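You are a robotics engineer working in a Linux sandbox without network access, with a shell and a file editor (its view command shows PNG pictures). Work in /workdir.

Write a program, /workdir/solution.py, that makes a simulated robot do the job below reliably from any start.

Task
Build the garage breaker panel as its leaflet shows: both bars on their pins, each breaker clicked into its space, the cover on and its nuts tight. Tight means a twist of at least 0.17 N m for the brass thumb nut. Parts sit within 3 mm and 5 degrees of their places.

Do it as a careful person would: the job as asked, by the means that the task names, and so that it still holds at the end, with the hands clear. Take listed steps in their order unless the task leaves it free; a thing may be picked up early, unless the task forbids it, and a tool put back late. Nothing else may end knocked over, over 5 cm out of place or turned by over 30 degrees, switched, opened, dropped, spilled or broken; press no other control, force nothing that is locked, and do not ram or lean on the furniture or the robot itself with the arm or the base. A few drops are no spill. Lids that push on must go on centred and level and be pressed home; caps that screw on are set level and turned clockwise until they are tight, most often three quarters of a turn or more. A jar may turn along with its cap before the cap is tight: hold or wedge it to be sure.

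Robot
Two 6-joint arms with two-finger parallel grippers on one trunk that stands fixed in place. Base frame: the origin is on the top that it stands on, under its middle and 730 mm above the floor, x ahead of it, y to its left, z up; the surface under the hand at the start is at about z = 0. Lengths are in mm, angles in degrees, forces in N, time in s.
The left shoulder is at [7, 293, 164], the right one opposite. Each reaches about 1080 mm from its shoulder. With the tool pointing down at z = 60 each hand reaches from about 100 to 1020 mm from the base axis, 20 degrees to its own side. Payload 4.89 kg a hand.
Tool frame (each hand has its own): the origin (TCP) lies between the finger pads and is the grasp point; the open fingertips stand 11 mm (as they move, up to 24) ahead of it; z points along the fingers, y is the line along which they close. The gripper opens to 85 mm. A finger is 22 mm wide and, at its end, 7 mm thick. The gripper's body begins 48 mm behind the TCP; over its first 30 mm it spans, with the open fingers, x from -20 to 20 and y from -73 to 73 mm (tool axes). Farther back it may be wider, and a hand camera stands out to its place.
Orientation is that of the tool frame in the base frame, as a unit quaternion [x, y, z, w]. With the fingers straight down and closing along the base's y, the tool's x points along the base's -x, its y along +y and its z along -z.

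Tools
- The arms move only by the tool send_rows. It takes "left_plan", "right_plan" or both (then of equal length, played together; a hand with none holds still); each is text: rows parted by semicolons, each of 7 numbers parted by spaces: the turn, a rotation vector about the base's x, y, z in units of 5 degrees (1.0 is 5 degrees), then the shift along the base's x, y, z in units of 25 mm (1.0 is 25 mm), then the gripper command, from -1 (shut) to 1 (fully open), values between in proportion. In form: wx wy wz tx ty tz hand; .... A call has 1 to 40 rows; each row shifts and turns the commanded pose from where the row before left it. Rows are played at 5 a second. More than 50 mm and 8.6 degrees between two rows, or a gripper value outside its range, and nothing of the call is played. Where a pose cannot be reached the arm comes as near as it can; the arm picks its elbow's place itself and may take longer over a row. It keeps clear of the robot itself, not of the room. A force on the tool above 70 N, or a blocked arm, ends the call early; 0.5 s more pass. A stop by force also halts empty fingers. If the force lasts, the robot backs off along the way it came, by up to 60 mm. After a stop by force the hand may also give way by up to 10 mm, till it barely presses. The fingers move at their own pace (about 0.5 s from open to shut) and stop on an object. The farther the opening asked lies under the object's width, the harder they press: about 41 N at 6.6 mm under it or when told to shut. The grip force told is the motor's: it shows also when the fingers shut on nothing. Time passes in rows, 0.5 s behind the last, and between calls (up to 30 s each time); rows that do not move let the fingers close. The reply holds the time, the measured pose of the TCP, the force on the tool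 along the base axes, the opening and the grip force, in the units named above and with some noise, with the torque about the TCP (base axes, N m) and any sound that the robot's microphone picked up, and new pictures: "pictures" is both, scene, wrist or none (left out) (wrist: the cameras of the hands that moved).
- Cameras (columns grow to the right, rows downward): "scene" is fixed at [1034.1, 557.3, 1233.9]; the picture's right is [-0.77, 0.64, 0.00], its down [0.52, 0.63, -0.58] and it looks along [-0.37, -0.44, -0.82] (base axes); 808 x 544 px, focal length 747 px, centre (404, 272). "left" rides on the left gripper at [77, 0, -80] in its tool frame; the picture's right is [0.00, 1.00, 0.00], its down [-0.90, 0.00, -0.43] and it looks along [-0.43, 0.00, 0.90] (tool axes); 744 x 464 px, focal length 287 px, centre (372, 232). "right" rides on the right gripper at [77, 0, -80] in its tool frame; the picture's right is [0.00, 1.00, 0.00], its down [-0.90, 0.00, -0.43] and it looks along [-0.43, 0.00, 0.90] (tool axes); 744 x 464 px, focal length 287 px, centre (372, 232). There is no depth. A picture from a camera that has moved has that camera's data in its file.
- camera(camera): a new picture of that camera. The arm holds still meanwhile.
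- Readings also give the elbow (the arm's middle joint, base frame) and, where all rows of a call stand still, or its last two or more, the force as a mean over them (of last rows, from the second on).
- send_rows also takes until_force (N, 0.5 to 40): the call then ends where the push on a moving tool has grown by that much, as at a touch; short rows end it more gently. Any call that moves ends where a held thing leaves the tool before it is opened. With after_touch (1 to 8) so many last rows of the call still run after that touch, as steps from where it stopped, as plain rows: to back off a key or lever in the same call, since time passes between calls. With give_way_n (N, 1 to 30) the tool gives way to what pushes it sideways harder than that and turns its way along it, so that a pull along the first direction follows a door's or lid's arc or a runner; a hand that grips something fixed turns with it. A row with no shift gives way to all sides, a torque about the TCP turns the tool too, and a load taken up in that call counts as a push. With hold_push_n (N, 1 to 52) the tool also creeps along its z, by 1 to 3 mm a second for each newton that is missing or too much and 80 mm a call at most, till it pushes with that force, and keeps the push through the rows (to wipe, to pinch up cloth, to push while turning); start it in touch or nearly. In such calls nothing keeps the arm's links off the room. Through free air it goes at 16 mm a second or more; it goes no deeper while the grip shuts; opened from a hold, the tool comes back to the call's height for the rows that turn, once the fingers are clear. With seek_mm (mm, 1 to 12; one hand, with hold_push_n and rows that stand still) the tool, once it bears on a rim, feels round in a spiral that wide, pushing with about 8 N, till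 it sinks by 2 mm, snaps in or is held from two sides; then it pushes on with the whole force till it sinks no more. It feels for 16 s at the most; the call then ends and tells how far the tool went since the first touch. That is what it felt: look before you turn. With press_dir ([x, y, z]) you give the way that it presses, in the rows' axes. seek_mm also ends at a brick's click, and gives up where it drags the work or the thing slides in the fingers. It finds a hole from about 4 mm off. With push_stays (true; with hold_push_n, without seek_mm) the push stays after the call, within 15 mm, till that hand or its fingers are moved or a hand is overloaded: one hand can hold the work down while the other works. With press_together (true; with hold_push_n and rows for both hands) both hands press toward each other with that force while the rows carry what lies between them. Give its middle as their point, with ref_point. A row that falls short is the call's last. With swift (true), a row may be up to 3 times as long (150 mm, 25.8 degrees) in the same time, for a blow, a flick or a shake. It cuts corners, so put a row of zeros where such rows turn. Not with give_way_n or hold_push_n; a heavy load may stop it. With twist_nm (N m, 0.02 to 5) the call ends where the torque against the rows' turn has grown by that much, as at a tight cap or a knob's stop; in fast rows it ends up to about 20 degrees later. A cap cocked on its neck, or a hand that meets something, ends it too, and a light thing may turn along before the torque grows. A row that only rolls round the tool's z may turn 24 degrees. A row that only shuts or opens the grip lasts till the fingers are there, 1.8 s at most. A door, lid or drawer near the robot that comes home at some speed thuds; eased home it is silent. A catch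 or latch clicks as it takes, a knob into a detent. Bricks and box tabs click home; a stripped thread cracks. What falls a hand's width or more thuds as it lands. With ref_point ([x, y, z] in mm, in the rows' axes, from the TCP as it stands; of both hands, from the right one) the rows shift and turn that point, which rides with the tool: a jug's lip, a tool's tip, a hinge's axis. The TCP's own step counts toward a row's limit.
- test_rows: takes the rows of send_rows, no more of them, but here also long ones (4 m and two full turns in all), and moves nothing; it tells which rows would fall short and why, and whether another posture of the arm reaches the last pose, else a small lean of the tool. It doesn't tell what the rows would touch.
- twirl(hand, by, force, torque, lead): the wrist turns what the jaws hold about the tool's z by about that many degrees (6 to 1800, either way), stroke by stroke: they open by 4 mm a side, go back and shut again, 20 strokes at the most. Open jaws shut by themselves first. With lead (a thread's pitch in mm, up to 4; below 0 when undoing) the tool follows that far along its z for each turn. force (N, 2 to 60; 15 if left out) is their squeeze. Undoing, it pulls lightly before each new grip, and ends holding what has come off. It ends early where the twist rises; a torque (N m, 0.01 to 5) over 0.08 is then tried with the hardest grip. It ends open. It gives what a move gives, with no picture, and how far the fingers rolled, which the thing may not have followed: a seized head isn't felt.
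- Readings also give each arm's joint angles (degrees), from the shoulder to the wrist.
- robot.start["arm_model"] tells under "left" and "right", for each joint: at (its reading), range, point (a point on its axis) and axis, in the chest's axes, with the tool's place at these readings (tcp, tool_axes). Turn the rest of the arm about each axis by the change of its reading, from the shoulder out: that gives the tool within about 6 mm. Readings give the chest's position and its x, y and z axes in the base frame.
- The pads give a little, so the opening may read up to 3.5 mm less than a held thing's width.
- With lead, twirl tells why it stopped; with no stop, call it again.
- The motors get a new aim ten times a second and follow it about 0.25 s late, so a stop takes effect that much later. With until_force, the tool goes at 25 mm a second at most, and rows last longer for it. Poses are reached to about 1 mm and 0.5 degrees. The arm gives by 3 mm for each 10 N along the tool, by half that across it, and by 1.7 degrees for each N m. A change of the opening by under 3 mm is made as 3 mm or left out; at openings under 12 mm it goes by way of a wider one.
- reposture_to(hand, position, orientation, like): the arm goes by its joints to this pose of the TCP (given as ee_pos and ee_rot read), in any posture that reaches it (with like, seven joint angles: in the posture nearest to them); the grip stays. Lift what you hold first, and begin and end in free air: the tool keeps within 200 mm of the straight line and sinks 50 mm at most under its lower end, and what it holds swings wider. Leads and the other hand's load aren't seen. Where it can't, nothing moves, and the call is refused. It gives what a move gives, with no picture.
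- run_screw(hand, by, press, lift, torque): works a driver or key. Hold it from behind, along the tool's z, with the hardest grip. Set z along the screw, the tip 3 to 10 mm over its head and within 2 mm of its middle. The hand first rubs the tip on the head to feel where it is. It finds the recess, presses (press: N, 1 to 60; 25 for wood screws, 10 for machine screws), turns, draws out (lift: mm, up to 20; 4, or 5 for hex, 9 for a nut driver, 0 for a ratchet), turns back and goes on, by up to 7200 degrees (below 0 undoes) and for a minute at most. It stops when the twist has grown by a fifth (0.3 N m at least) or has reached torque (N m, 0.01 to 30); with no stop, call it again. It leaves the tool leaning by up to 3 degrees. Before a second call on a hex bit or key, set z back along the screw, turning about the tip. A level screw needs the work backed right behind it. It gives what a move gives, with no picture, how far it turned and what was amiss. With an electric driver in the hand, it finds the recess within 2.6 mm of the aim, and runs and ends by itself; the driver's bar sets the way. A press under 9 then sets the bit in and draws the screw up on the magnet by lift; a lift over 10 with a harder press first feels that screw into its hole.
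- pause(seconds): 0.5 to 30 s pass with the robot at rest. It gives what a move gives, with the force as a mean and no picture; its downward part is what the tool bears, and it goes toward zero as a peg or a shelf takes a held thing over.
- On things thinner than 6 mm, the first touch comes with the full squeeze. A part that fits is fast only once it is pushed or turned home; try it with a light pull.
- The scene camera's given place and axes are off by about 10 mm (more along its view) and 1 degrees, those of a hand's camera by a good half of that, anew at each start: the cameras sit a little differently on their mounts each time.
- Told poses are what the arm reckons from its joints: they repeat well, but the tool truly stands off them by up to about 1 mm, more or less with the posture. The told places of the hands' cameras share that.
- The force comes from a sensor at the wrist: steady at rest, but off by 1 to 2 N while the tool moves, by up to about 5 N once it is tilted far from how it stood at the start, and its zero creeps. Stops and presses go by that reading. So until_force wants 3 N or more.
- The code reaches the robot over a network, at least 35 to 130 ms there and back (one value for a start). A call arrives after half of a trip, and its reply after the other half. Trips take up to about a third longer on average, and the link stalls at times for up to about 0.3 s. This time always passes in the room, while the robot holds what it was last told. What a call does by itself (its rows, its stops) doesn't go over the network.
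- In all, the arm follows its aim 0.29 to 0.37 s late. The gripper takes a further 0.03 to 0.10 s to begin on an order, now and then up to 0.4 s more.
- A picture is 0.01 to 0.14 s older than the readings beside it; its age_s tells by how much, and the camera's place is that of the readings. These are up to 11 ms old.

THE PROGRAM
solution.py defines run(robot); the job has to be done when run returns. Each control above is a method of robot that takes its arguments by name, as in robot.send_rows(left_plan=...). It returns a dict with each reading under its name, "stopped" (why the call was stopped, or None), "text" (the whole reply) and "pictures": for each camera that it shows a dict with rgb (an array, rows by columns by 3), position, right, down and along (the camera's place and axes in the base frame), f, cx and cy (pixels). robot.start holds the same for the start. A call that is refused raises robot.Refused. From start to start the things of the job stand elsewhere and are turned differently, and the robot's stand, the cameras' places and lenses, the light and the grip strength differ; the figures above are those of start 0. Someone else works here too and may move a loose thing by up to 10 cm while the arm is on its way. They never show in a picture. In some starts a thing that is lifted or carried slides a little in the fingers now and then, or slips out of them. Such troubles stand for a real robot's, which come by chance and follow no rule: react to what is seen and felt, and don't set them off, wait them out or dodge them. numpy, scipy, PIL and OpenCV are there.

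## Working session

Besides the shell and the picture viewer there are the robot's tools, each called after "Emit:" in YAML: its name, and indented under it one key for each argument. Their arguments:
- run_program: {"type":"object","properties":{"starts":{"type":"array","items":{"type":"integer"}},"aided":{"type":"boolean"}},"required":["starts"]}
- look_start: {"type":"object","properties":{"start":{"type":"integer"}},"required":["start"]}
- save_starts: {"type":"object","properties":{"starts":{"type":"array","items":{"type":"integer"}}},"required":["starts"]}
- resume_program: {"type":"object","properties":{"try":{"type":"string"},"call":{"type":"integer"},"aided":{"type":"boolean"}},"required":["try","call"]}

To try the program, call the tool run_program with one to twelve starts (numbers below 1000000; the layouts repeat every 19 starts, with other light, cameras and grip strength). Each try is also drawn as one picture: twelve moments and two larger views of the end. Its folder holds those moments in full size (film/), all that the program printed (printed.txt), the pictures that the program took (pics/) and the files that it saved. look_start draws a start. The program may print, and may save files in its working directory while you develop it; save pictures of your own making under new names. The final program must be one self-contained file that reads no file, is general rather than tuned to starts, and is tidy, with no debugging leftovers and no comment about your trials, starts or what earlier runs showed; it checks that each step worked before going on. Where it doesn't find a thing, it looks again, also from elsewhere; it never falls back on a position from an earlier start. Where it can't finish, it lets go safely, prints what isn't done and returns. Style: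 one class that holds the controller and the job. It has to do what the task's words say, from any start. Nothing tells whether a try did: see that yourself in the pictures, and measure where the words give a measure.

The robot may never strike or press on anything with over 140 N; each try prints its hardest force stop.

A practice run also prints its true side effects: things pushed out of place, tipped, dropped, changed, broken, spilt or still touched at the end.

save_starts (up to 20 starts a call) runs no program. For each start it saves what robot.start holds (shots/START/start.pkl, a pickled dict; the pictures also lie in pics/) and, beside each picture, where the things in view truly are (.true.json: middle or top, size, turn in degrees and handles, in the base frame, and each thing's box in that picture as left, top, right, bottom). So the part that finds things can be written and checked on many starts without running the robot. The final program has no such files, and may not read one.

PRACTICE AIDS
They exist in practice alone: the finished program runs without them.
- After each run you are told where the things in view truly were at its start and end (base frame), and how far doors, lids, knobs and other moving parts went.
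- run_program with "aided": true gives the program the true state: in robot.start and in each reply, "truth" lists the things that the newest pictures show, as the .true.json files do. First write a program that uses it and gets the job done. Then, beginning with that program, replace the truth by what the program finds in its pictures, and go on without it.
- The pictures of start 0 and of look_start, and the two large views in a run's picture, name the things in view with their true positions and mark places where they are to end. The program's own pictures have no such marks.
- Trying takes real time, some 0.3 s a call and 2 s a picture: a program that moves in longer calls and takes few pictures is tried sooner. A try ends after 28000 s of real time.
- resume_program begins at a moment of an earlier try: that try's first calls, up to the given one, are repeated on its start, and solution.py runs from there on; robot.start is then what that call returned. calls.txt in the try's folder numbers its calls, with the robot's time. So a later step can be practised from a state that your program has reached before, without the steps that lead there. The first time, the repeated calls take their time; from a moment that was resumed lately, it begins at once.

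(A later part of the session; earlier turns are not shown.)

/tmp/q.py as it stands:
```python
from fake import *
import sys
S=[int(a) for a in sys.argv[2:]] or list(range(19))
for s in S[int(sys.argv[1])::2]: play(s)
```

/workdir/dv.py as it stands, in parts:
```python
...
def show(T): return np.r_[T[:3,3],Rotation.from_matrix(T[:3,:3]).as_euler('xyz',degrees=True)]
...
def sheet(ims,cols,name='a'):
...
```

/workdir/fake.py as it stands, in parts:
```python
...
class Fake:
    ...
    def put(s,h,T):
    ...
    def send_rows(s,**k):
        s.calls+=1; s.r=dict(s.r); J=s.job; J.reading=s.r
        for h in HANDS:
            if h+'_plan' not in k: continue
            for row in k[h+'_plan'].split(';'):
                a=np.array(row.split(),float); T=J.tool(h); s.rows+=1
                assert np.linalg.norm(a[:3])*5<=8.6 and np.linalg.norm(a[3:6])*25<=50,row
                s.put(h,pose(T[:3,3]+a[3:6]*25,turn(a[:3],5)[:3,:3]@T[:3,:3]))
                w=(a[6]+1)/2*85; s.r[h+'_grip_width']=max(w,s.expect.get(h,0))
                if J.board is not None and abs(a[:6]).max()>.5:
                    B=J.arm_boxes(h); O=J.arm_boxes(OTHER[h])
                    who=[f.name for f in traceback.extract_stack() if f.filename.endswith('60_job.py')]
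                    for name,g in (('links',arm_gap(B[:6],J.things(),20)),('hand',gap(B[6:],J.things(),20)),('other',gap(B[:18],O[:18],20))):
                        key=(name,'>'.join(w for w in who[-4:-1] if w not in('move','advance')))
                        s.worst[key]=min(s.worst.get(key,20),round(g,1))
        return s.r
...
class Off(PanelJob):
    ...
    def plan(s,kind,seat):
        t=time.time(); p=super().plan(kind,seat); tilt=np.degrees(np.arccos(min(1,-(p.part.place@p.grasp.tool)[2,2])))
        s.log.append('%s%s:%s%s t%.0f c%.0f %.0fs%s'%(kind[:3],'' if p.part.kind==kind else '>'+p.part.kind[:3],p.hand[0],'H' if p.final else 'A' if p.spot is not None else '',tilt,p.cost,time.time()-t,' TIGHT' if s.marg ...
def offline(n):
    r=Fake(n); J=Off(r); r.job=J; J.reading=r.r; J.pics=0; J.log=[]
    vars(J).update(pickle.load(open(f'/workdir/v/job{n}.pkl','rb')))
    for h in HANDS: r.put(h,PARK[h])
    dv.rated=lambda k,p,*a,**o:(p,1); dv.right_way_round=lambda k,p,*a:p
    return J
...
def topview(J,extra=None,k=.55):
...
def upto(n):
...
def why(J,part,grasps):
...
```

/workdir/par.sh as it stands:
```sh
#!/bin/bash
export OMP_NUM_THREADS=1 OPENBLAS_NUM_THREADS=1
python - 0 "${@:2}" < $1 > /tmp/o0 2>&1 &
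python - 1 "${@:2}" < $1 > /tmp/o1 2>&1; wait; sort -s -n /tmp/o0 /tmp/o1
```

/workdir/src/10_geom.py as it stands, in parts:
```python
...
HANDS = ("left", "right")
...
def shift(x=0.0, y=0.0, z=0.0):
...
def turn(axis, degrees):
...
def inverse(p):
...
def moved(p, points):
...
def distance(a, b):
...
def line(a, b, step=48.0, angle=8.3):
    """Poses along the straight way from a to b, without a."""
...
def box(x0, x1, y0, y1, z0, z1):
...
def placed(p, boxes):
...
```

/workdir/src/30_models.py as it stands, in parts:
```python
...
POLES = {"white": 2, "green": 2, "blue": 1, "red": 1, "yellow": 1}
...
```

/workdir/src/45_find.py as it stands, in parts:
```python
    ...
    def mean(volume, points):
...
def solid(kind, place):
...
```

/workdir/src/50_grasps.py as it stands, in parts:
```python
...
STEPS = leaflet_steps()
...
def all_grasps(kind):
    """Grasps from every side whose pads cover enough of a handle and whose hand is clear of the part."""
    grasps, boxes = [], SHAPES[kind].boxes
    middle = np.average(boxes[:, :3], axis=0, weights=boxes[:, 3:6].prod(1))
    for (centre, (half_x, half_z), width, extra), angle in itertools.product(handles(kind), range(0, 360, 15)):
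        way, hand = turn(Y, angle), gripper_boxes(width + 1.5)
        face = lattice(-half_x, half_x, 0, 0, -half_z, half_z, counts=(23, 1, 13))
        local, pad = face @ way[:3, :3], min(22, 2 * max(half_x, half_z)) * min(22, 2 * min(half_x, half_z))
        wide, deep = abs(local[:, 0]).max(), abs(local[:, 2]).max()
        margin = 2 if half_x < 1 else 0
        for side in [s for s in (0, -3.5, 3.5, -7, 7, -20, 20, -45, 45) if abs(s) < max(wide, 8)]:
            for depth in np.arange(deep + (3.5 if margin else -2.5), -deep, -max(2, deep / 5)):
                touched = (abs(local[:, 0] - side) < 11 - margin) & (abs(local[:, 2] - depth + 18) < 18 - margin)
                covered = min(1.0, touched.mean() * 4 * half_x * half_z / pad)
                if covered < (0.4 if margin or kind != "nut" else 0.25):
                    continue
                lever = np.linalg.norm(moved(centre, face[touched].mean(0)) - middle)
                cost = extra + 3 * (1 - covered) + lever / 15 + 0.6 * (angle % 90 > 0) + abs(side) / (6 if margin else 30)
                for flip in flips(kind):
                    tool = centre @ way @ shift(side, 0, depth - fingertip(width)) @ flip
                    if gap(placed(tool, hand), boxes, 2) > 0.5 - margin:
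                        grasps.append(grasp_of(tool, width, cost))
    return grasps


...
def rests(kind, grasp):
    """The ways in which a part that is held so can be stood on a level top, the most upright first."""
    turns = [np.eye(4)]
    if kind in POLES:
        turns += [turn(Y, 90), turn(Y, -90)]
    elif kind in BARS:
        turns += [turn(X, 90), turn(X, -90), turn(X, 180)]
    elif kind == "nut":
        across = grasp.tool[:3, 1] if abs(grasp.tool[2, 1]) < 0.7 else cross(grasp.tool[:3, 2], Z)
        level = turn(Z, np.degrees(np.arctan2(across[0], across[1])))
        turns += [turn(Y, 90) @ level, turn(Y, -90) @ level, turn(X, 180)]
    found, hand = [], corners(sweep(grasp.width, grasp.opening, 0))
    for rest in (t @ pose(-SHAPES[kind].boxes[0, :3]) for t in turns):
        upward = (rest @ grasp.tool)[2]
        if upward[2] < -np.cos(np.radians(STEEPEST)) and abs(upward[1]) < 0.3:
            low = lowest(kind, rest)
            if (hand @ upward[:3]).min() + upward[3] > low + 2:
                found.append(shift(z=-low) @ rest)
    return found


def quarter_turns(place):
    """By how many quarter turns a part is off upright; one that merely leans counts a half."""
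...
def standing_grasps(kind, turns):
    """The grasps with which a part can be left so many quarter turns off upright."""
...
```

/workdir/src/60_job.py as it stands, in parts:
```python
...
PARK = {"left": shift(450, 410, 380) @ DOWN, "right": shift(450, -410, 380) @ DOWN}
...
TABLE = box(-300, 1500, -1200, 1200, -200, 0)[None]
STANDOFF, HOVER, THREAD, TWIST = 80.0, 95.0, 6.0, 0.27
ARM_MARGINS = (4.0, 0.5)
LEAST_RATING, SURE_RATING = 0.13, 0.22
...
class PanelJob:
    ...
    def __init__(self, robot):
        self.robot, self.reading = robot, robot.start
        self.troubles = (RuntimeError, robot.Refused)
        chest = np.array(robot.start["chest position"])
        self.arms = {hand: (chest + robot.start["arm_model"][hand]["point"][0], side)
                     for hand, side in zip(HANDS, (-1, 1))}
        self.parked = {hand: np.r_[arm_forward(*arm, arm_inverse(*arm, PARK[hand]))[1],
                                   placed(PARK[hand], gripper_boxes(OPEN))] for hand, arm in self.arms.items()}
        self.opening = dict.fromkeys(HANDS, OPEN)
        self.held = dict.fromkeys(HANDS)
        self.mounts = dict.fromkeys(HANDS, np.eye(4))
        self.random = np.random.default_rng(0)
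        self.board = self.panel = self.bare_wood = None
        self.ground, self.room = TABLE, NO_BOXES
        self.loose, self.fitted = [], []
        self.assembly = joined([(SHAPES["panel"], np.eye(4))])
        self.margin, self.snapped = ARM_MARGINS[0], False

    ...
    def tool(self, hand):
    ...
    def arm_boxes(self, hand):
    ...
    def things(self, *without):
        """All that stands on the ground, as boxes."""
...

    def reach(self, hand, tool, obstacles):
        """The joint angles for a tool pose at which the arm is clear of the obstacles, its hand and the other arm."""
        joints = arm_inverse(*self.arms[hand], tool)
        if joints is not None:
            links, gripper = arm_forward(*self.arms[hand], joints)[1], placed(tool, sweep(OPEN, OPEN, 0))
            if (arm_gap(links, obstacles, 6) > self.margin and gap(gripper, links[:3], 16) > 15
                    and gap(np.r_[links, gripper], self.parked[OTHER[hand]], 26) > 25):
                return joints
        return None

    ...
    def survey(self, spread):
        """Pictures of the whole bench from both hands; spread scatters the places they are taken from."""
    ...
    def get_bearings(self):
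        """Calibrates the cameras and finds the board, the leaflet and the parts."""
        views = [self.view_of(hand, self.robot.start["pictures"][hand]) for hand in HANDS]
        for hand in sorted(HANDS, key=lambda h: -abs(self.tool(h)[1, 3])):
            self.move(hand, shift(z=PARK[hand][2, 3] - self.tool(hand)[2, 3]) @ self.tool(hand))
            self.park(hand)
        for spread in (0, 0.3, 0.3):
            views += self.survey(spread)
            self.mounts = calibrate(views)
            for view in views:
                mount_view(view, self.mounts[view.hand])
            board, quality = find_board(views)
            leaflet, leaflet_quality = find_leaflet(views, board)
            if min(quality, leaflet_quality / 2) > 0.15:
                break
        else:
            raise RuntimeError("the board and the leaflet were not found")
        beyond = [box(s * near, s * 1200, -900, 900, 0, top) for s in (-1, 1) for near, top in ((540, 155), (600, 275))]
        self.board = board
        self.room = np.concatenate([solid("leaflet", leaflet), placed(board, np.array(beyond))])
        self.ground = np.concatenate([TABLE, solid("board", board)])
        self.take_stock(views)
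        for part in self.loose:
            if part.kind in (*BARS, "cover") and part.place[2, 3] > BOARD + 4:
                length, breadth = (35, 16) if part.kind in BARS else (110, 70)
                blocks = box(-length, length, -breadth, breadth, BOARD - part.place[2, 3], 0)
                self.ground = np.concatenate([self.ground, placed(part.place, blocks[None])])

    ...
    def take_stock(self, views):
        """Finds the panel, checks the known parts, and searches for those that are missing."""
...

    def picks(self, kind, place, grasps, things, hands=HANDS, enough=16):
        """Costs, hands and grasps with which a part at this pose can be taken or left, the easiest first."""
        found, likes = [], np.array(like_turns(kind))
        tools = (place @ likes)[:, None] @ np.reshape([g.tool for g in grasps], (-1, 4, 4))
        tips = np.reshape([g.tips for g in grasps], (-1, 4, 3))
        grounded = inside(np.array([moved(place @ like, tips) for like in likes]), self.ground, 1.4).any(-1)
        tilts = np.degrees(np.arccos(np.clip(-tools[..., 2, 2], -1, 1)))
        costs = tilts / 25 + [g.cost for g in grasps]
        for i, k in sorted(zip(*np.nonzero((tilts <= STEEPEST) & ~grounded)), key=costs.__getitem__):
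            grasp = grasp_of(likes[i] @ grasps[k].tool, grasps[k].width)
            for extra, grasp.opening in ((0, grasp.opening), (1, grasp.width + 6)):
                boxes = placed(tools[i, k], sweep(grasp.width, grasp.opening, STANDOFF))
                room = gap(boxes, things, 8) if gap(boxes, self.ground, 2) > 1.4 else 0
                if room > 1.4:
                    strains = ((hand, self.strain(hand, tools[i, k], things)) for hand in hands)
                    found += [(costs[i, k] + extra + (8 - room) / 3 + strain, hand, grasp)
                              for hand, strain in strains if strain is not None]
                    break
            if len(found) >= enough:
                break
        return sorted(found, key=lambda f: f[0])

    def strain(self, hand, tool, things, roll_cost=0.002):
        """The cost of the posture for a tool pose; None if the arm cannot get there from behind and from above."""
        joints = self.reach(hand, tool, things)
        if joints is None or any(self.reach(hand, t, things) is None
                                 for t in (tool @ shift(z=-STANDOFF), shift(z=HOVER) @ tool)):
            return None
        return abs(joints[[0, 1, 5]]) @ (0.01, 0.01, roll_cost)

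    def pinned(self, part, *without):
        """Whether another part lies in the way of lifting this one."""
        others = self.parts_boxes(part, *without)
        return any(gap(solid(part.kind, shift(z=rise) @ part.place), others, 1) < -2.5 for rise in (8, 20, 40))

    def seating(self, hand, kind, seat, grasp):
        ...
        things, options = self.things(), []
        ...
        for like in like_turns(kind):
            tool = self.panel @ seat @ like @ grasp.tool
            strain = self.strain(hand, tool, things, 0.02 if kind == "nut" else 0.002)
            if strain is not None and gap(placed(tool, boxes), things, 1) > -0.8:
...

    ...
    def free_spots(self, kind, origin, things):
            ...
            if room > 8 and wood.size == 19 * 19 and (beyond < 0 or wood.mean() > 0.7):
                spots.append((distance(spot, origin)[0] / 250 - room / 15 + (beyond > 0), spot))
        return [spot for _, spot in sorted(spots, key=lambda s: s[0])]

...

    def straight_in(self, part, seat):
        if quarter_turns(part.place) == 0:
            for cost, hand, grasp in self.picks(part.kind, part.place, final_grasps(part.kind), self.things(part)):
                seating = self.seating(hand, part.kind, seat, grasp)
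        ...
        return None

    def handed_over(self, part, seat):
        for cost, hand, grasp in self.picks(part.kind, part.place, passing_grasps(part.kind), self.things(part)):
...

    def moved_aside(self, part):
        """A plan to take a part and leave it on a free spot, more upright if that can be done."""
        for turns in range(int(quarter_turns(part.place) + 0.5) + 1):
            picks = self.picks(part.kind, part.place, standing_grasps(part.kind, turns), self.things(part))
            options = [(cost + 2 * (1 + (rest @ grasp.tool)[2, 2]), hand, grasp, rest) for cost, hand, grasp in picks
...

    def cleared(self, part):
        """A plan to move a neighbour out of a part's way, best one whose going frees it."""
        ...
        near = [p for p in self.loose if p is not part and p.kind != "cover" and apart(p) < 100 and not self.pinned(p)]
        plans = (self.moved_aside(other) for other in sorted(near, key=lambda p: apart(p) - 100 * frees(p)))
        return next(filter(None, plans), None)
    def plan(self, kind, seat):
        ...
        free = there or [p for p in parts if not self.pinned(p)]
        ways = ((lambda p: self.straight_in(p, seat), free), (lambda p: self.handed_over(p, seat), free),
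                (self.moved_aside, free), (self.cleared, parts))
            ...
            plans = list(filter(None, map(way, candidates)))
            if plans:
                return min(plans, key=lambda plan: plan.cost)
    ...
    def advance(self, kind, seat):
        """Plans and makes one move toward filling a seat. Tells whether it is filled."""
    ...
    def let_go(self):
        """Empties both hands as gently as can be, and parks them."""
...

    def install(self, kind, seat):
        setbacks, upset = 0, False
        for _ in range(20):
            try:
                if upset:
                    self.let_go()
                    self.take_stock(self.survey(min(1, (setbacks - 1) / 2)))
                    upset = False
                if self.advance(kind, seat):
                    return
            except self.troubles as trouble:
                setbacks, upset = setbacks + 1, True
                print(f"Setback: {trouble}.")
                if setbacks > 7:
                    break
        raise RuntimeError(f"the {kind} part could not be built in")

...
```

```bash
cd /workdir && python - <<'E'
def rep(f,a,b,n=1):
    s=open(f).read(); assert s.count(a)==n,(a,s.count(a)); open(f,'w').write(s.replace(a,b))
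G='src/50_grasps.py'; J='src/60_job.py'
rep(G,"""(0.4 if margin or kind != "nut" else 0.25)""","""(0.25 if kind == "nut" else 0.4)""")
rep(G,"margin = 2 if half_x < 1 else 0","margin = 1.5 if half_x < 1 else 0")
rep(G,"-max(2, deep / 5)","-max(1.5, deep / 5)")
rep(G,"> low + 2:","> low + 1.5:")
rep(J,"""        for turns in range(int(quarter_turns(part.place) + 0.5) + 1):
""","""        now = int(quarter_turns(part.place) + 0.5)
        for turns in range(min(1, now) if part.kind in POLES else 0, now + 1):
""")
E
cat > /tmp/p.py <<'E'
from fake import *
import sys
S=[[1,14,7],[4,15,6,12]]
for s in S[int(sys.argv[1])]:
    J=upto(s)
    if len(J.fitted)==17: print(s,'OK',J.log[-6:]); continue
    kind=STEPS[len(J.fitted)][0]; print(s,J.log[-4:])
    for p in J.loose:
        if p.kind==kind:
            print(s,kind,show(p.place).round(),'qt',quarter_turns(p.place),'pinned',J.pinned(p))
            J.margin=.5
            for t in (0,1): print(s,'  ',t,{k:v for k,v in why(J,p,standing_grasps(kind,t)).items() if isinstance(k,str) or 'OK' in k or 'leaf0' in k or 'links' in k})
E
time timeout 560 ./par.sh /tmp/p.py
```

```text
<sys>:0: UserWarning: Gimbal lock detected. Setting third angle to zero since it is not possible to uniquely determine all angles.
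1 ['yel:rH t2 c3 2s', 'gre:r t0 c1 0s', 'red:rH t0 c4 0s', 'blu:rH t0 c1 0s']
1 red [ 727. -452.   21.  117.   77.   91.] qt 1 pinned False
1    0 {'ground': 85, 'room': 15}
1    1 {(74, 30, 'ik', 'leaf0'): 3, 'ground': 9, (74, 15, 'ik', 'links'): 18, (74, 15, 'ik', 'leaf0'): 2, (74, 0, 'ik', 'links'): 18, (74, 0, 'ik', 'leaf0'): 10, 'room': 156}
4 ['red:lH t0 c1 3s', 'blu:rH t15 c3 3s', 'yel:rA t31 c10 6s TIGHT', 'yel:lH t15 c6 0s']
4 yellow [ 233. -388.   10.  150.  -90.    0.] qt 1 pinned False
4    0 {'ground': 143, (74, 45, 'ik', 'links'): 5, (74, 45, 'ik', 'leaf0'): 5, (44, 45, 'ik', 'links'): 1}
4    1 {(74, 45, 'ik', 'links'): 5, (74, 45, 'ik', 'leaf0'): 6, 'ground': 1, (74, 0, 'leaf0', 'ik'): 13, (74, 0, 'leaf0', 'leaf-10'): 1, (74, 0, 'OK', 'ik'): 2, (44, 45, 'ik', 'links'): 1, (44, 0, 'OK', 'ik'): 7, (58, 45, 'leaf-20', 'OK'): 4, 'room': 16}
6 OK ['nut:rA t15 c3 1s', 'nut:r t0 c1 0s', 'nut:rA t0 c12 0s', 'nut:lA t60 c13 0s', 'nut:rA t30 c6 0s', 'nut:r t0 c1 0s']
7 OK ['nut:l t0 c1 0s', 'nut:rA t34 c3 1s', 'nut:r t0 c1 0s', 'nut:lA t15 c8 0s', 'nut:lA t30 c5 0s', 'nut:l t0 c1 0s']
12 OK ['nut:l t0 c1 1s', 'nut:rA t26 c11 7s', 'nut:rA t30 c7 6s', 'nut:l t0 c2 0s', 'nut:lA t15 c3 8s TIGHT', 'nut:l t0 c1 0s']
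14 ['yel:rH t0 c1 0s', 'gre:r t0 c1 0s', 'red:rH t6 c3 1s', 'blu:rH t0 c1 0s']
14 red [ 626. -441.   13.  -23.  -75.  -91.] qt 1 pinned False
14    0 {'ground': 183, 'things': 30}
14    1 {'room': 152, (74, 15, 'ik', 'leaf0'): 30, 'ground': 8, 'things': 30, (58, 15, 'ik', 'leaf0'): 19}
15 OK ['nut:r t0 c1 0s', 'nut:l t0 c1 0s', 'nut:l t0 c1 0s', 'nut:lA t15 c6 1s', 'nut:lA t30 c6 0s', 'nut:l t0 c1 0s']
real	1m52.025s
user	2m52.145s
sys	0m0.265s
```

```bash
cd /workdir && cat > /tmp/t.py <<'E'
from fake import *
ims=[]
for s in (1,14,4,6):
    J=offline(s); st=J.robot.start; p=st['pictures']['scene']
    im=cv2.cvtColor(np.array(p['rgb'],np.uint8),cv2.COLOR_RGB2BGR)
    A=np.array([p['right'],p['down'],p['along']])
    def px(P):
        L=(P-np.array(p['position']))@A.T; return (L[:,:2]/L[:,2:]*p['f']+(p['cx'],p['cy'])).astype(np.int32)
    for sg in (-1,1):
        for near,top,c in ((540,155,(0,255,0)),(600,275,(255,0,255))):
            P=moved(J.board,[(sg*near,-300,0),(sg*near,-300,top),(sg*near,300,top),(sg*near,300,0)])
            cv2.polylines(im,[px(P)],True,c,1)
    ims.append(im)
sheet(ims,2)
E
python - < /tmp/t.py
```

```text
(no output)
```

View /workdir/v/a.png

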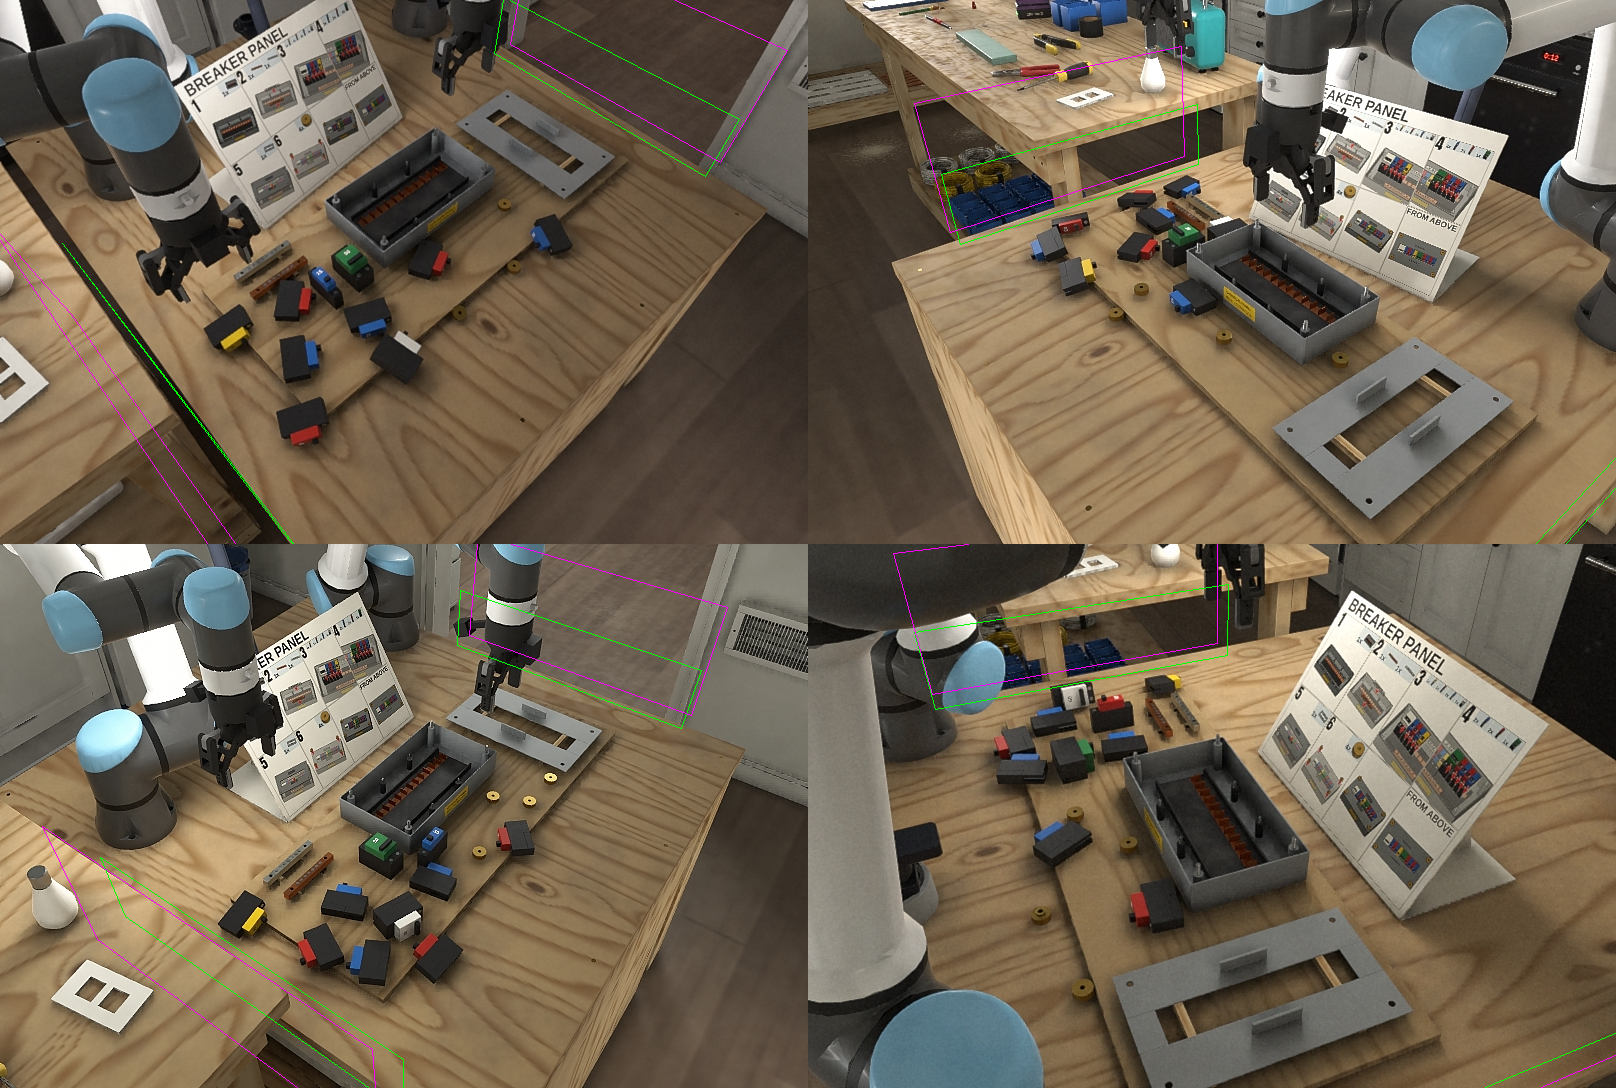

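```bash
cd /workdir && cat > /tmp/t.py <<'E'
from fake import *
ims=[]
for s in (0,1,4,6,9,14,16,3):
    J=offline(s); st=J.robot.start; p=st['pictures']['scene']
    B=J.board if moved(inverse(J.board),J.room[0,:3])[1]>0 else J.board@turn(Z,180)
    im=cv2.cvtColor(np.array(p['rgb'],np.uint8),cv2.COLOR_RGB2BGR)
    A=np.array([p['right'],p['down'],p['along']])
    g=np.mgrid[-400:500:2,400:1100:2]; P=moved(B,np.stack([g[1],g[0],0*g[0]+145],-1))
    L=(P-np.array(p['position']))@A.T; u=(L[...,:2]/L[...,2:]*p['f']+(p['cx'],p['cy'])).astype(np.float32)
    # both ends
    o=[]
    for sg in (1,-1):
        P=moved(B,np.stack([sg*g[1],g[0],0*g[0]+145],-1)); L=(P-np.array(p['position']))@A.T; u=(L[...,:2]/L[...,2:]*p['f']+(p['cx'],p['cy'])).astype(np.float32)
        o.append(cv2.remap(im,u,None,cv2.INTER_LINEAR))
    sg=np.sign(np.mean([moved(inverse(B),q.place[:3,3])[0] for q in J.loose if q.kind in POLES]))
    r=o[0 if sg>0 else 1].copy()
    for x in (540,600,700): cv2.line(r,((x-400)//2,0),((x-400)//2,449),(0,255,0),1)
    for y in (-169,0,169): cv2.line(r,(0,(y+400)//2),(349,(y+400)//2),(255,0,255),1)
    cv2.putText(r,f'{s} {sg}',(5,20),0,.7,(0,0,255),2); ims.append(r)
sheet(ims,4)
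E
python - < /tmp/t.py
```

```text
(no output)
```

View /workdir/v/a.png

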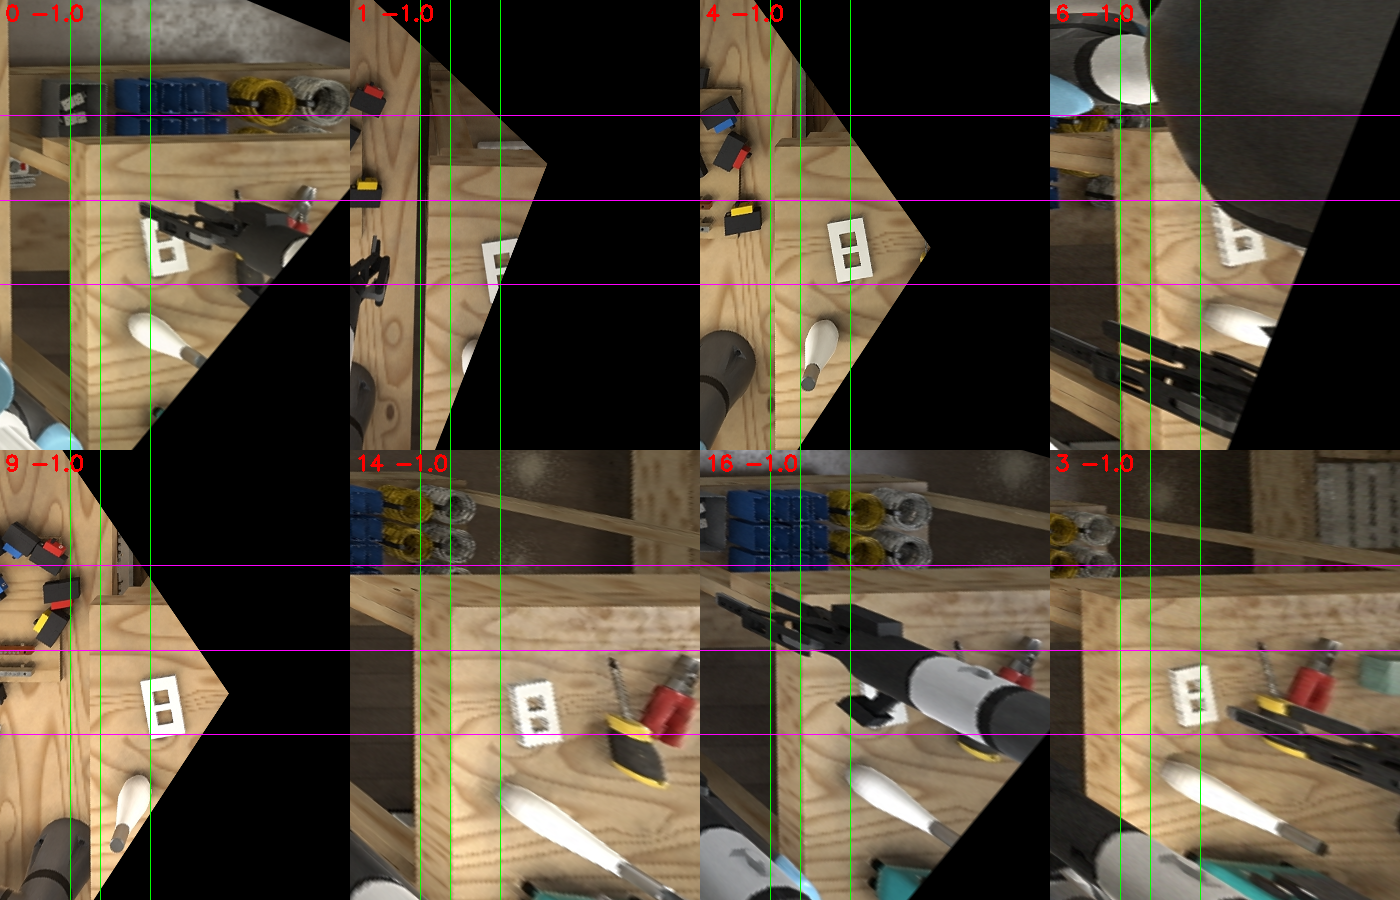

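```bash
cd /workdir && python - <<'E'
def rep(f,a,b,n=1):
    s=open(f).read(); assert s.count(a)==n,(a,s.count(a)); open(f,'w').write(s.replace(a,b))
def between(f,a,b,new):
    s=open(f).read(); i=s.index(a); j=s.index(b,i); open(f,'w').write(s[:i]+new+s[j:])
G='src/50_grasps.py'; J='src/60_job.py'
rep(J,"def reach(self, hand, tool, obstacles):","def reach(self, hand, tool, obstacles, margin=ARM_MARGIN):")
rep(J,"> self.margin and","> margin and")
rep(J,"ARM_MARGINS = (4.0, 0.5)","ARM_MARGIN, TIGHT_MARGIN = 4.0, 0.5")
rep(J,"self.margin, self.snapped = ARM_MARGINS[0], False","self.setbacks, self.snapped = 0, False")
rep(J,"def picks(self, kind, place, grasps, things, hands=HANDS, enough=16):","def picks(self, kind, place, grasps, things, margin=ARM_MARGIN, enough=16):")
rep(J,'''"""Costs, hands and grasps with which a part at this pose can be taken or left, the easiest first."""''',
'''"""Costs, hands and grasps with which a part at this pose can be taken, the easiest first.

        After setbacks the costs are shaken up, so that another way is tried.
        """''')
rep(J,"costs = tilts / 25 + [g.cost for g in grasps]","costs = tilts / 25 + [g.cost for g in grasps] + self.random.uniform(0, max(0, self.setbacks - 1), tilts.shape)")
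rep(J,"self.strain(hand, tools[i, k], things)) for hand in hands)","self.strain(hand, tools[i, k], things, margin)) for hand in HANDS)")
between(J,"    def strain(","    def pinned(",'''    def strain(self, hand, tool, things, margin=ARM_MARGIN, roll_cost=0.002):
        """The cost of the posture for a tool pose; None if the arm cannot get there from behind and from above."""
        ways = (tool @ shift(z=-STANDOFF), shift(z=HOVER) @ tool, tool @ shift(z=-STANDOFF / 2))
        joints = self.reach(hand, tool, things, margin)
        if joints is None or any(self.reach(hand, way, things, margin) is None for way in ways):
            return None
        return abs(joints[[0, 1, 5]]) @ (0.01, 0.01, roll_cost)

''')
rep(J,'''self.strain(hand, tool, things, 0.02 if''','''self.strain(hand, tool, things, roll_cost=0.02 if''')
rep(J,"def straight_in(self, part, seat):","def straight_in(self, part, seat, margin):")
rep(J,"def handed_over(self, part, seat):","def handed_over(self, part, seat, margin):")
rep(J,"def moved_aside(self, part):","def moved_aside(self, part, seat, margin):")
rep(J,"def cleared(self, part):","def cleared(self, part, seat, margin):")
rep(J,"self.things(part)):","self.things(part), margin):",2)
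rep(J,"turns), self.things(part))","turns), self.things(part), margin)")
rep(J,"self.moved_aside(other) for","self.moved_aside(other, seat, margin) for")
between(J,"        ways = ((lambda","            if plans:",'''        ways = ((self.straight_in, free), (self.handed_over, free), (self.moved_aside, free), (self.cleared, parts))
        for margin, (way, candidates) in itertools.product((ARM_MARGIN, TIGHT_MARGIN), ways):
            plans = list(filter(None, (way(part, seat, margin) for part in candidates)))
''')
rep(J,"spots.append((distance(spot, origin)[0] / 250 - room / 15 + (beyond > 0), spot))",
"""awkward = np.maximum(abs(spot[:2, 3] - (520, 0)) - (130, 330), 0).sum() / 30
                spots.append((distance(spot, origin)[0] / 250 - room / 15 + (beyond > 0) + awkward, spot))""")
between(J,"        beyond = [box(s * near","        self.ground = np.concatenate([TABLE, solid","""        self.board = board @ turn(Z, 180 * (moved(inverse(board), leaflet[:3, 3])[1] < 0))
        self.room = np.concatenate([solid("leaflet", leaflet), placed(self.board, BEYOND)])
""")
rep(J,"STANDOFF, HOVER, THREAD","""# Furniture beyond the board's ends is kept clear of, and more so on the leaflet's side (+y).
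BEYOND = np.array([box(end * near, end * 1200, front, 900, 0, top) for end in (-1, 1)
                   for near, front, top in ((535, -150, 155), (740, -150, 200), (585, 170, 275))])
STANDOFF, HOVER, THREAD""")
between(J,"    def install(","        raise RuntimeError(f\"the {kind} part could not",'''    def install(self, kind, seat):
        self.setbacks, upset = 0, False
        for _ in range(20):
            try:
                if upset:
                    self.let_go()
                    self.take_stock(self.survey(min(1, (self.setbacks - 1) / 2)))
                    upset = False
                if self.advance(kind, seat):
                    return
            except self.troubles as trouble:
                self.setbacks, upset = self.setbacks + 1, True
                print(f"Setback: {trouble}.")
                if self.setbacks > 7:
                    break
''')
s=open('fake.py').read()
s=s.replace("' TIGHT' if s.margin<2 else ''","' TIGHT' if s.strain(p.hand,p.part.place@p.grasp.tool,s.things(p.part)) is None else ''")
s=s.replace("""    for h in HANDS: r.put(h,PARK[h])""","""    J.board=J.board@turn(Z,180*(moved(inverse(J.board),J.room[0,:3])[1]<0)); J.room=np.r_[J.room[:1],placed(J.board,BEYOND)]
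    for h in HANDS: r.put(h,PARK[h])""")
s=s.replace("round(g,1))","round(float(g),1))")
open('fake.py','w').write(s)
E
cp plan_test.txt /tmp/q.py; time timeout 570 ./par.sh /tmp/q.py | sed -E 's/(sil|cop|whi|blu|red|yel|gre|cov|nut):[lr]H? t[0-9]+ c[0-9]+ [0-4]s;? //g'
```

```text
0 OK 27s rows 2158 calls 250 pics 60 {}
1 OK 29s rows 2420 calls 284 pics 74 cop:rA t0 c6 1s; yel:rA t15 c9 3s; nut:rA t4 c3 1s; {}
2 OK 25s rows 2443 calls 278 pics 70 nut:rA t15 c3 5s; nut:lA t22 c5 2s TIGHT; {('links', 'lift'): 2.4}
3 OK 17s rows 2160 calls 257 pics 64 sil:rA t0 c3 1s; {}
4 FAIL loop 74s rows 2450 calls 282 pics 93 yel:rA t31 c10 3s TIGHT; red>blu:rA t15 c8 5s; red>blu:rA t0 c6 5s; red>blu:rA t0 c6 4s; red>blu:rA t0 c6 5s; red>blu:rA t0 c6 5s; red>blu:rA t0 c6 5s; red>blu:rA t0 c6 4s; red>blu:rA t0 c6 5s; red>blu:rA t0 c6 4s; red>blu:rA t0 c6 5s; red>blu:rA t0 c6 5s; red>blu:rA t0 c6 5s {}
5 OK 17s rows 2200 calls 254 pics 64 nut:lA t4 c3 0s; {}
6 OK 20s rows 2731 calls 303 pics 80 nut:rA t15 c3 1s; nut:rA t0 c12 0s; nut:lA t60 c12 0s; nut:lA t30 c5 0s; {}
7 OK 21s rows 2497 calls 294 pics 79 blu:rA t6 c8 1s; nut:rA t34 c3 1s; nut:lA t15 c8 0s; nut:lA t30 c6 0s; {}
8 OK 30s rows 2346 calls 270 pics 69 nut:rA t4 c3 6s; nut:rA t45 c6 6s; {('hand', 'lift'): -0.6}
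9 OK 15s rows 2107 calls 248 pics 60 {}
10 OK 21s rows 2556 calls 300 pics 76 yel>blu:rA t15 c8 2s; yel:rA t17 c9 1s; nut:lA t30 c4 1s; {}
11 OK 23s rows 2539 calls 292 pics 75 red:rA t20 c9 1s; nut:lA t30 c4 4s; nut:rA t30 c6 0s; {}
12 FAIL no clear way for the left hand 8s rows 966 calls 106 pics 26 {}
13 OK 13s rows 1966 calls 236 pics 58 {('hand', 'lift'): 2.8}
14 FAIL no blue part can be taken 18s rows 1948 calls 214 pics 56 cop:rA t0 c3 1s; yel:rA t18 c10 1s; red:rA t19 c9 1s; TIGHT {('links', 'pick>travel'): 2.3, ('links', 'lift'): 0.9}
15 OK 16s rows 2330 calls 270 pics 69 nut:lA t15 c6 0s; nut:lA t30 c6 0s; {}
16 OK 13s rows 1987 calls 246 pics 59 {}
17 OK 17s rows 2327 calls 267 pics 65 sil:rA t0 c6 0s; {}
18 FAIL no nut part can be taken 68s rows 2370 calls 274 pics 71 red:rA t13 c8 1s; nut:rA t15 c6 12s; nut:rA t30 c6 14s; {}
real	5m4.618s
user	7m44.651s
sys	0m0.683s
```

```bash
cd /workdir && cat > /tmp/p.py <<'E'
from fake import *
import sys
S=[[4,12],[14,18]]
for s in S[int(sys.argv[1])]:
    J=upto(s)
    kind=STEPS[len(J.fitted)][0]; print(s,J.log[-3:]); cv2.imwrite(f'v/top{s}.png',topview(J,np.r_[J.arm_boxes('left'),J.arm_boxes('right')]))
    for p in J.loose:
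        if p.kind==kind:
            print(s,kind,show(p.place).round(),'qt',quarter_turns(p.place),'pinned',J.pinned(p))
            if s!=12: print(s,'  ',why(J,p,standing_grasps(kind,1)) if s!=18 else [(t,why(J,p,standing_grasps(kind,t))) for t in (0,1,2)])
    print(s,[(h,show(J.tool(h)).round(),J.joints(h).round()) for h in HANDS])
E
time timeout 560 ./par.sh /tmp/p.py;  python - <<'E'
import cv2,numpy as np
ims=[cv2.imread(f'/workdir/v/top{s}.png') for s in [4,12,14,18]]
cv2.imwrite('/workdir/v/a.png',np.vstack([np.hstack(ims[:2]),np.hstack(ims[2:4])]))
E
```

```text
4 ['red>blu:rA t0 c6 5s', 'red>blu:rA t0 c6 5s', 'red>blu:rA t0 c6 5s']
4 red [ 565. -431.   22.   48.  -90.   14.] qt 1 pinned False
4    {'room': 50, (74, 15, 'ik', 'links'): 7, 'things': 26, (74, 0, 'ik', 'leaf-10'): 74, (74, 0, 'ik', 'leaf0'): 4, (74, 15, 'ik', 'leaf-10'): 24, (74, 30, 'ik', 'leaf-20'): 14, (74, 45, 'leaf-50', 'leaf-20'): 3, (74, 45, 'ik', 'leaf-20'): 2, (74, 60, 'leaf-50', 'leaf-30'): 1, (44, 0, 'ik', 'links'): 2, (44, 0, 'ik', 'leaf-10'): 3, (44, 15, 'ik', 'leaf-10'): 6, (58, 45, 'ik', 'ik'): 2, (58, 45, 'ik', 'leaf0'): 2, (58, 30, 'ik', 'ik'): 4, (58, 30, 'ik', 'leaf-10'): 4, (58, 15, 'ik', 'ik'): 8, (58, 15, 'ik', 'leaf-10'): 8, (58, 0, 'ik', 'ik'): 21, (58, 0, 'ik', 'leaf-10'): 35, (58, 15, 'leaf-50', 'leaf-10'): 8, (58, 15, 'leaf-40', 'leaf-10'): 2, (58, 15, 'leaf-60', 'leaf-10'): 2, (58, 30, 'leaf-30', 'leaf-10'): 1, 'ground': 3, (58, 30, 'leaf-40', 'leaf-10'): 2, (58, 45, 'leaf-60', 'ik'): 2, (58, 45, 'leaf-70', 'ik'): 2}
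4 red [ 740. -355.    9.    1.  -73.   -5.] qt 1 pinned False
4    {(74, 30, 'leaf-70', 'ik'): 1, (74, 30, 'ik', 'ik'): 18, (74, 30, 'leaf-80', 'ik'): 1, (74, 15, 'ik', 'ik'): 40, (74, 15, 'ik', 'leaf-20'): 34, (74, 0, 'ik', 'leaf-20'): 25, (74, 0, 'ik', 'ik'): 25, 'ground': 36, (74, 30, 'ik', 'leaf-20'): 15, (74, 45, 'ik', 'leaf-20'): 10, (74, 45, 'ik', 'ik'): 5, (74, 60, 'ik', 'ik'): 6, (74, 60, 'ik', 'leaf-20'): 1, (44, 30, 'leaf-60', 'ik'): 1, (44, 0, 'ik', 'leaf-20'): 3, (44, 0, 'ik', 'ik'): 3, (44, 15, 'ik', 'leaf-20'): 6, (44, 15, 'ik', 'ik'): 3, (44, 30, 'ik', 'leaf-20'): 3, (44, 30, 'ik', 'ik'): 3, (58, 45, 'ik', 'leaf0'): 2, (58, 30, 'ik', 'leaf-10'): 4, (58, 15, 'ik', 'leaf-20'): 36, (58, 15, 'ik', 'leaf-30'): 20, (58, 30, 'ik', 'leaf-40'): 8, (58, 45, 'ik', 'leaf-50'): 4, (58, 45, 'ik', 'leaf-40'): 2, (58, 60, 'leaf-40', 'leaf-50'): 2}
4 [('left', array([ 450.,  410.,  380., -180.,   -0., -180.]), array([-19., -17.,  99.,  83.,  90., -19.])), ('right', array([ 524., -314.,  135., -180.,    0., -180.]), array([ -3.,   4., 119., 123.,  90.,  -3.]))]
12 ['blu:rH t0 c1 0s', 'yel:rH t0 c1 0s', 'gre:lH t24 c3 3s']
12 [('left', array([ 398., -425.,  138.,  168.,   21.,  136.]), array([ 65.,  58.,  40., 114., 109.,  21.])), ('right', array([ 450., -410.,  380., -180.,    0.,  180.]), array([-19., -17.,  99.,  83.,  90., -19.]))]
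14 ['red:rH t0 c1 0s', 'blu:rH t0 c1 0s', 'red:rH t15 c2 2s TIGHT']
14 blue [ 682. -364.   25. -167.   76.  178.] qt 1 pinned False
14    {(74, 45, 'leaf-50', 'ik'): 5, (74, 30, 'leaf-50', 'ik'): 4, (74, 30, 'ik', 'ik'): 13, (74, 30, 'ik', 'leaf-10'): 11, (74, 15, 'ik', 'leaf-10'): 10, (74, 15, 'ik', 'ik'): 25, (74, 0, 'ik', 'leaf-10'): 14, (74, 0, 'ik', 'ik'): 49, (74, 0, 'ik', 'leaf-20'): 35, (74, 15, 'ik', 'leaf-20'): 15, (74, 45, 'ik', 'leaf-10'): 7, 'ground': 22, (44, 0, 'ik', 'leaf-20'): 6, (44, 0, 'ik', 'ik'): 6, (44, 15, 'ik', 'leaf-10'): 1, (44, 15, 'ik', 'ik'): 1, (44, 30, 'ik', 'leaf-10'): 1, (44, 30, 'ik', 'ik'): 1, (58, 60, 'ik', 'leaf-50'): 4, (58, 45, 'ik', 'leaf-40'): 3, (58, 30, 'ik', 'leaf-30'): 10, (58, 15, 'ik', 'leaf-20'): 8, (58, 15, 'ik', 'leaf-30'): 6, (58, 0, 'ik', 'leaf-20'): 34, (58, 15, 'ik', 'leaf-10'): 18, 'room': 4, (58, 15, 'ik', 'leaf0'): 1, (58, 30, 'ik', 'links'): 1}
14 [('left', array([ 469.,  105.,  163., -180.,   -0.,  -91.]), array([ 23.,   7., 111., 118.,  90., 112.])), ('right', array([ 450., -410.,  380., -180.,   -0., -180.]), array([-19., -17.,  99.,  83.,  90., -19.]))]
18 ['nut:rA t15 c6 16s', 'nut:rA t30 c6 14s', 'nut:l t0 c1 0s']
18 nut [ 742.    7.   14. -180.    0.   -6.] qt 2 pinned False
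18    [(0, {}), (1, {'ground': 4176}), (2, {(24.5, 0, 'leaf-30', 'OK'): 208, (24.5, 0, 'ik', 'OK'): 22, (24.5, 0, 'leaf-30', 'ik'): 9, (24.5, 0, 'leaf-20', 'OK'): 108, 'ground': 92, (24.5, 0, 'leaf-20', 'ik'): 6, (24.5, 0, 'leaf-10', 'OK'): 72, (24.5, 0, 'leaf-20', 'leaf0'): 12, (24.5, 0, 'leaf-30', 'leaf0'): 18, (24.5, 15, 'leaf-40', 'leaf0'): 14, (24.5, 15, 'leaf-50', 'leaf-10'): 2, (24.5, 15, 'leaf-50', 'ik'): 11, (24.5, 15, 'leaf-50', 'OK'): 74, (24.5, 15, 'leaf-40', 'OK'): 12, (24.5, 15, 'leaf-30', 'OK'): 14, (24.5, 0, 'leaf-10', 'ik'): 7, (24.5, 0, 'leaf-30', 'leaf-10'): 4, (24.5, 15, 'leaf-40', 'leaf-10'): 6, (24.5, 15, 'leaf-20', 'OK'): 10, (24.5, 15, 'OK', 'OK'): 5, (24.5, 15, 'ik', 'OK'): 8, (24.5, 15, 'leaf-10', 'OK'): 7, (24.5, 15, 'leaf-20', 'leaf-10'): 4, (24.5, 15, 'leaf-30', 'leaf-20'): 4, (24.5, 15, 'leaf-40', 'ik'): 2, (24.5, 30, 'leaf-50', 'ik'): 8, (24.5, 30, 'ik', 'ik'): 4, (24.5, 30, 'ik', 'OK'): 4, (24.5, 30, 'leaf-50', 'OK'): 6, (24.5, 30, 'leaf-30', 'OK'): 2, (24.5, 15, 'OK', 'ik'): 1, (24.5, 30, 'leaf-10', 'links'): 2, (24.5, 30, 'ik', 'links'): 1, (24.5, 30, 'leaf-20', 'leaf-10'): 1, (24.5, 30, 'leaf-30', 'leaf-20'): 1, (24.5, 30, 'leaf-30', 'leaf-30'): 1, (24.5, 30, 'leaf-30', 'leaf-40'): 1, (24.5, 30, 'leaf-40', 'ik'): 4, (24.5, 45, 'leaf-40', 'ik'): 2, (24.5, 45, 'leaf-50', 'ik'): 2, (24.5, 45, 'ik', 'ik'): 10, (24.5, 45, 'ik', 'OK'): 6, (24.5, 45, 'leaf-50', 'OK'): 1, (24.5, 45, 'leaf-40', 'OK'): 1, (24.5, 30, 'leaf-20', 'OK'): 1, (24.5, 30, 'leaf0', 'ik'): 1, (24.5, 30, 'leaf0', 'links'): 1})]
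18 [('left', array([ 545.,  -86.,  180., -180.,   -0.,  147.]), array([ 35.,  30.,  76., 106.,  90.,   2.])), ('right', array([ 450., -410.,  380., -180.,    0.,  180.]), array([-19., -17.,  99.,  83.,  90., -19.]))]
real	1m57.312s
user	2m45.929s
sys	0m4.935s
```

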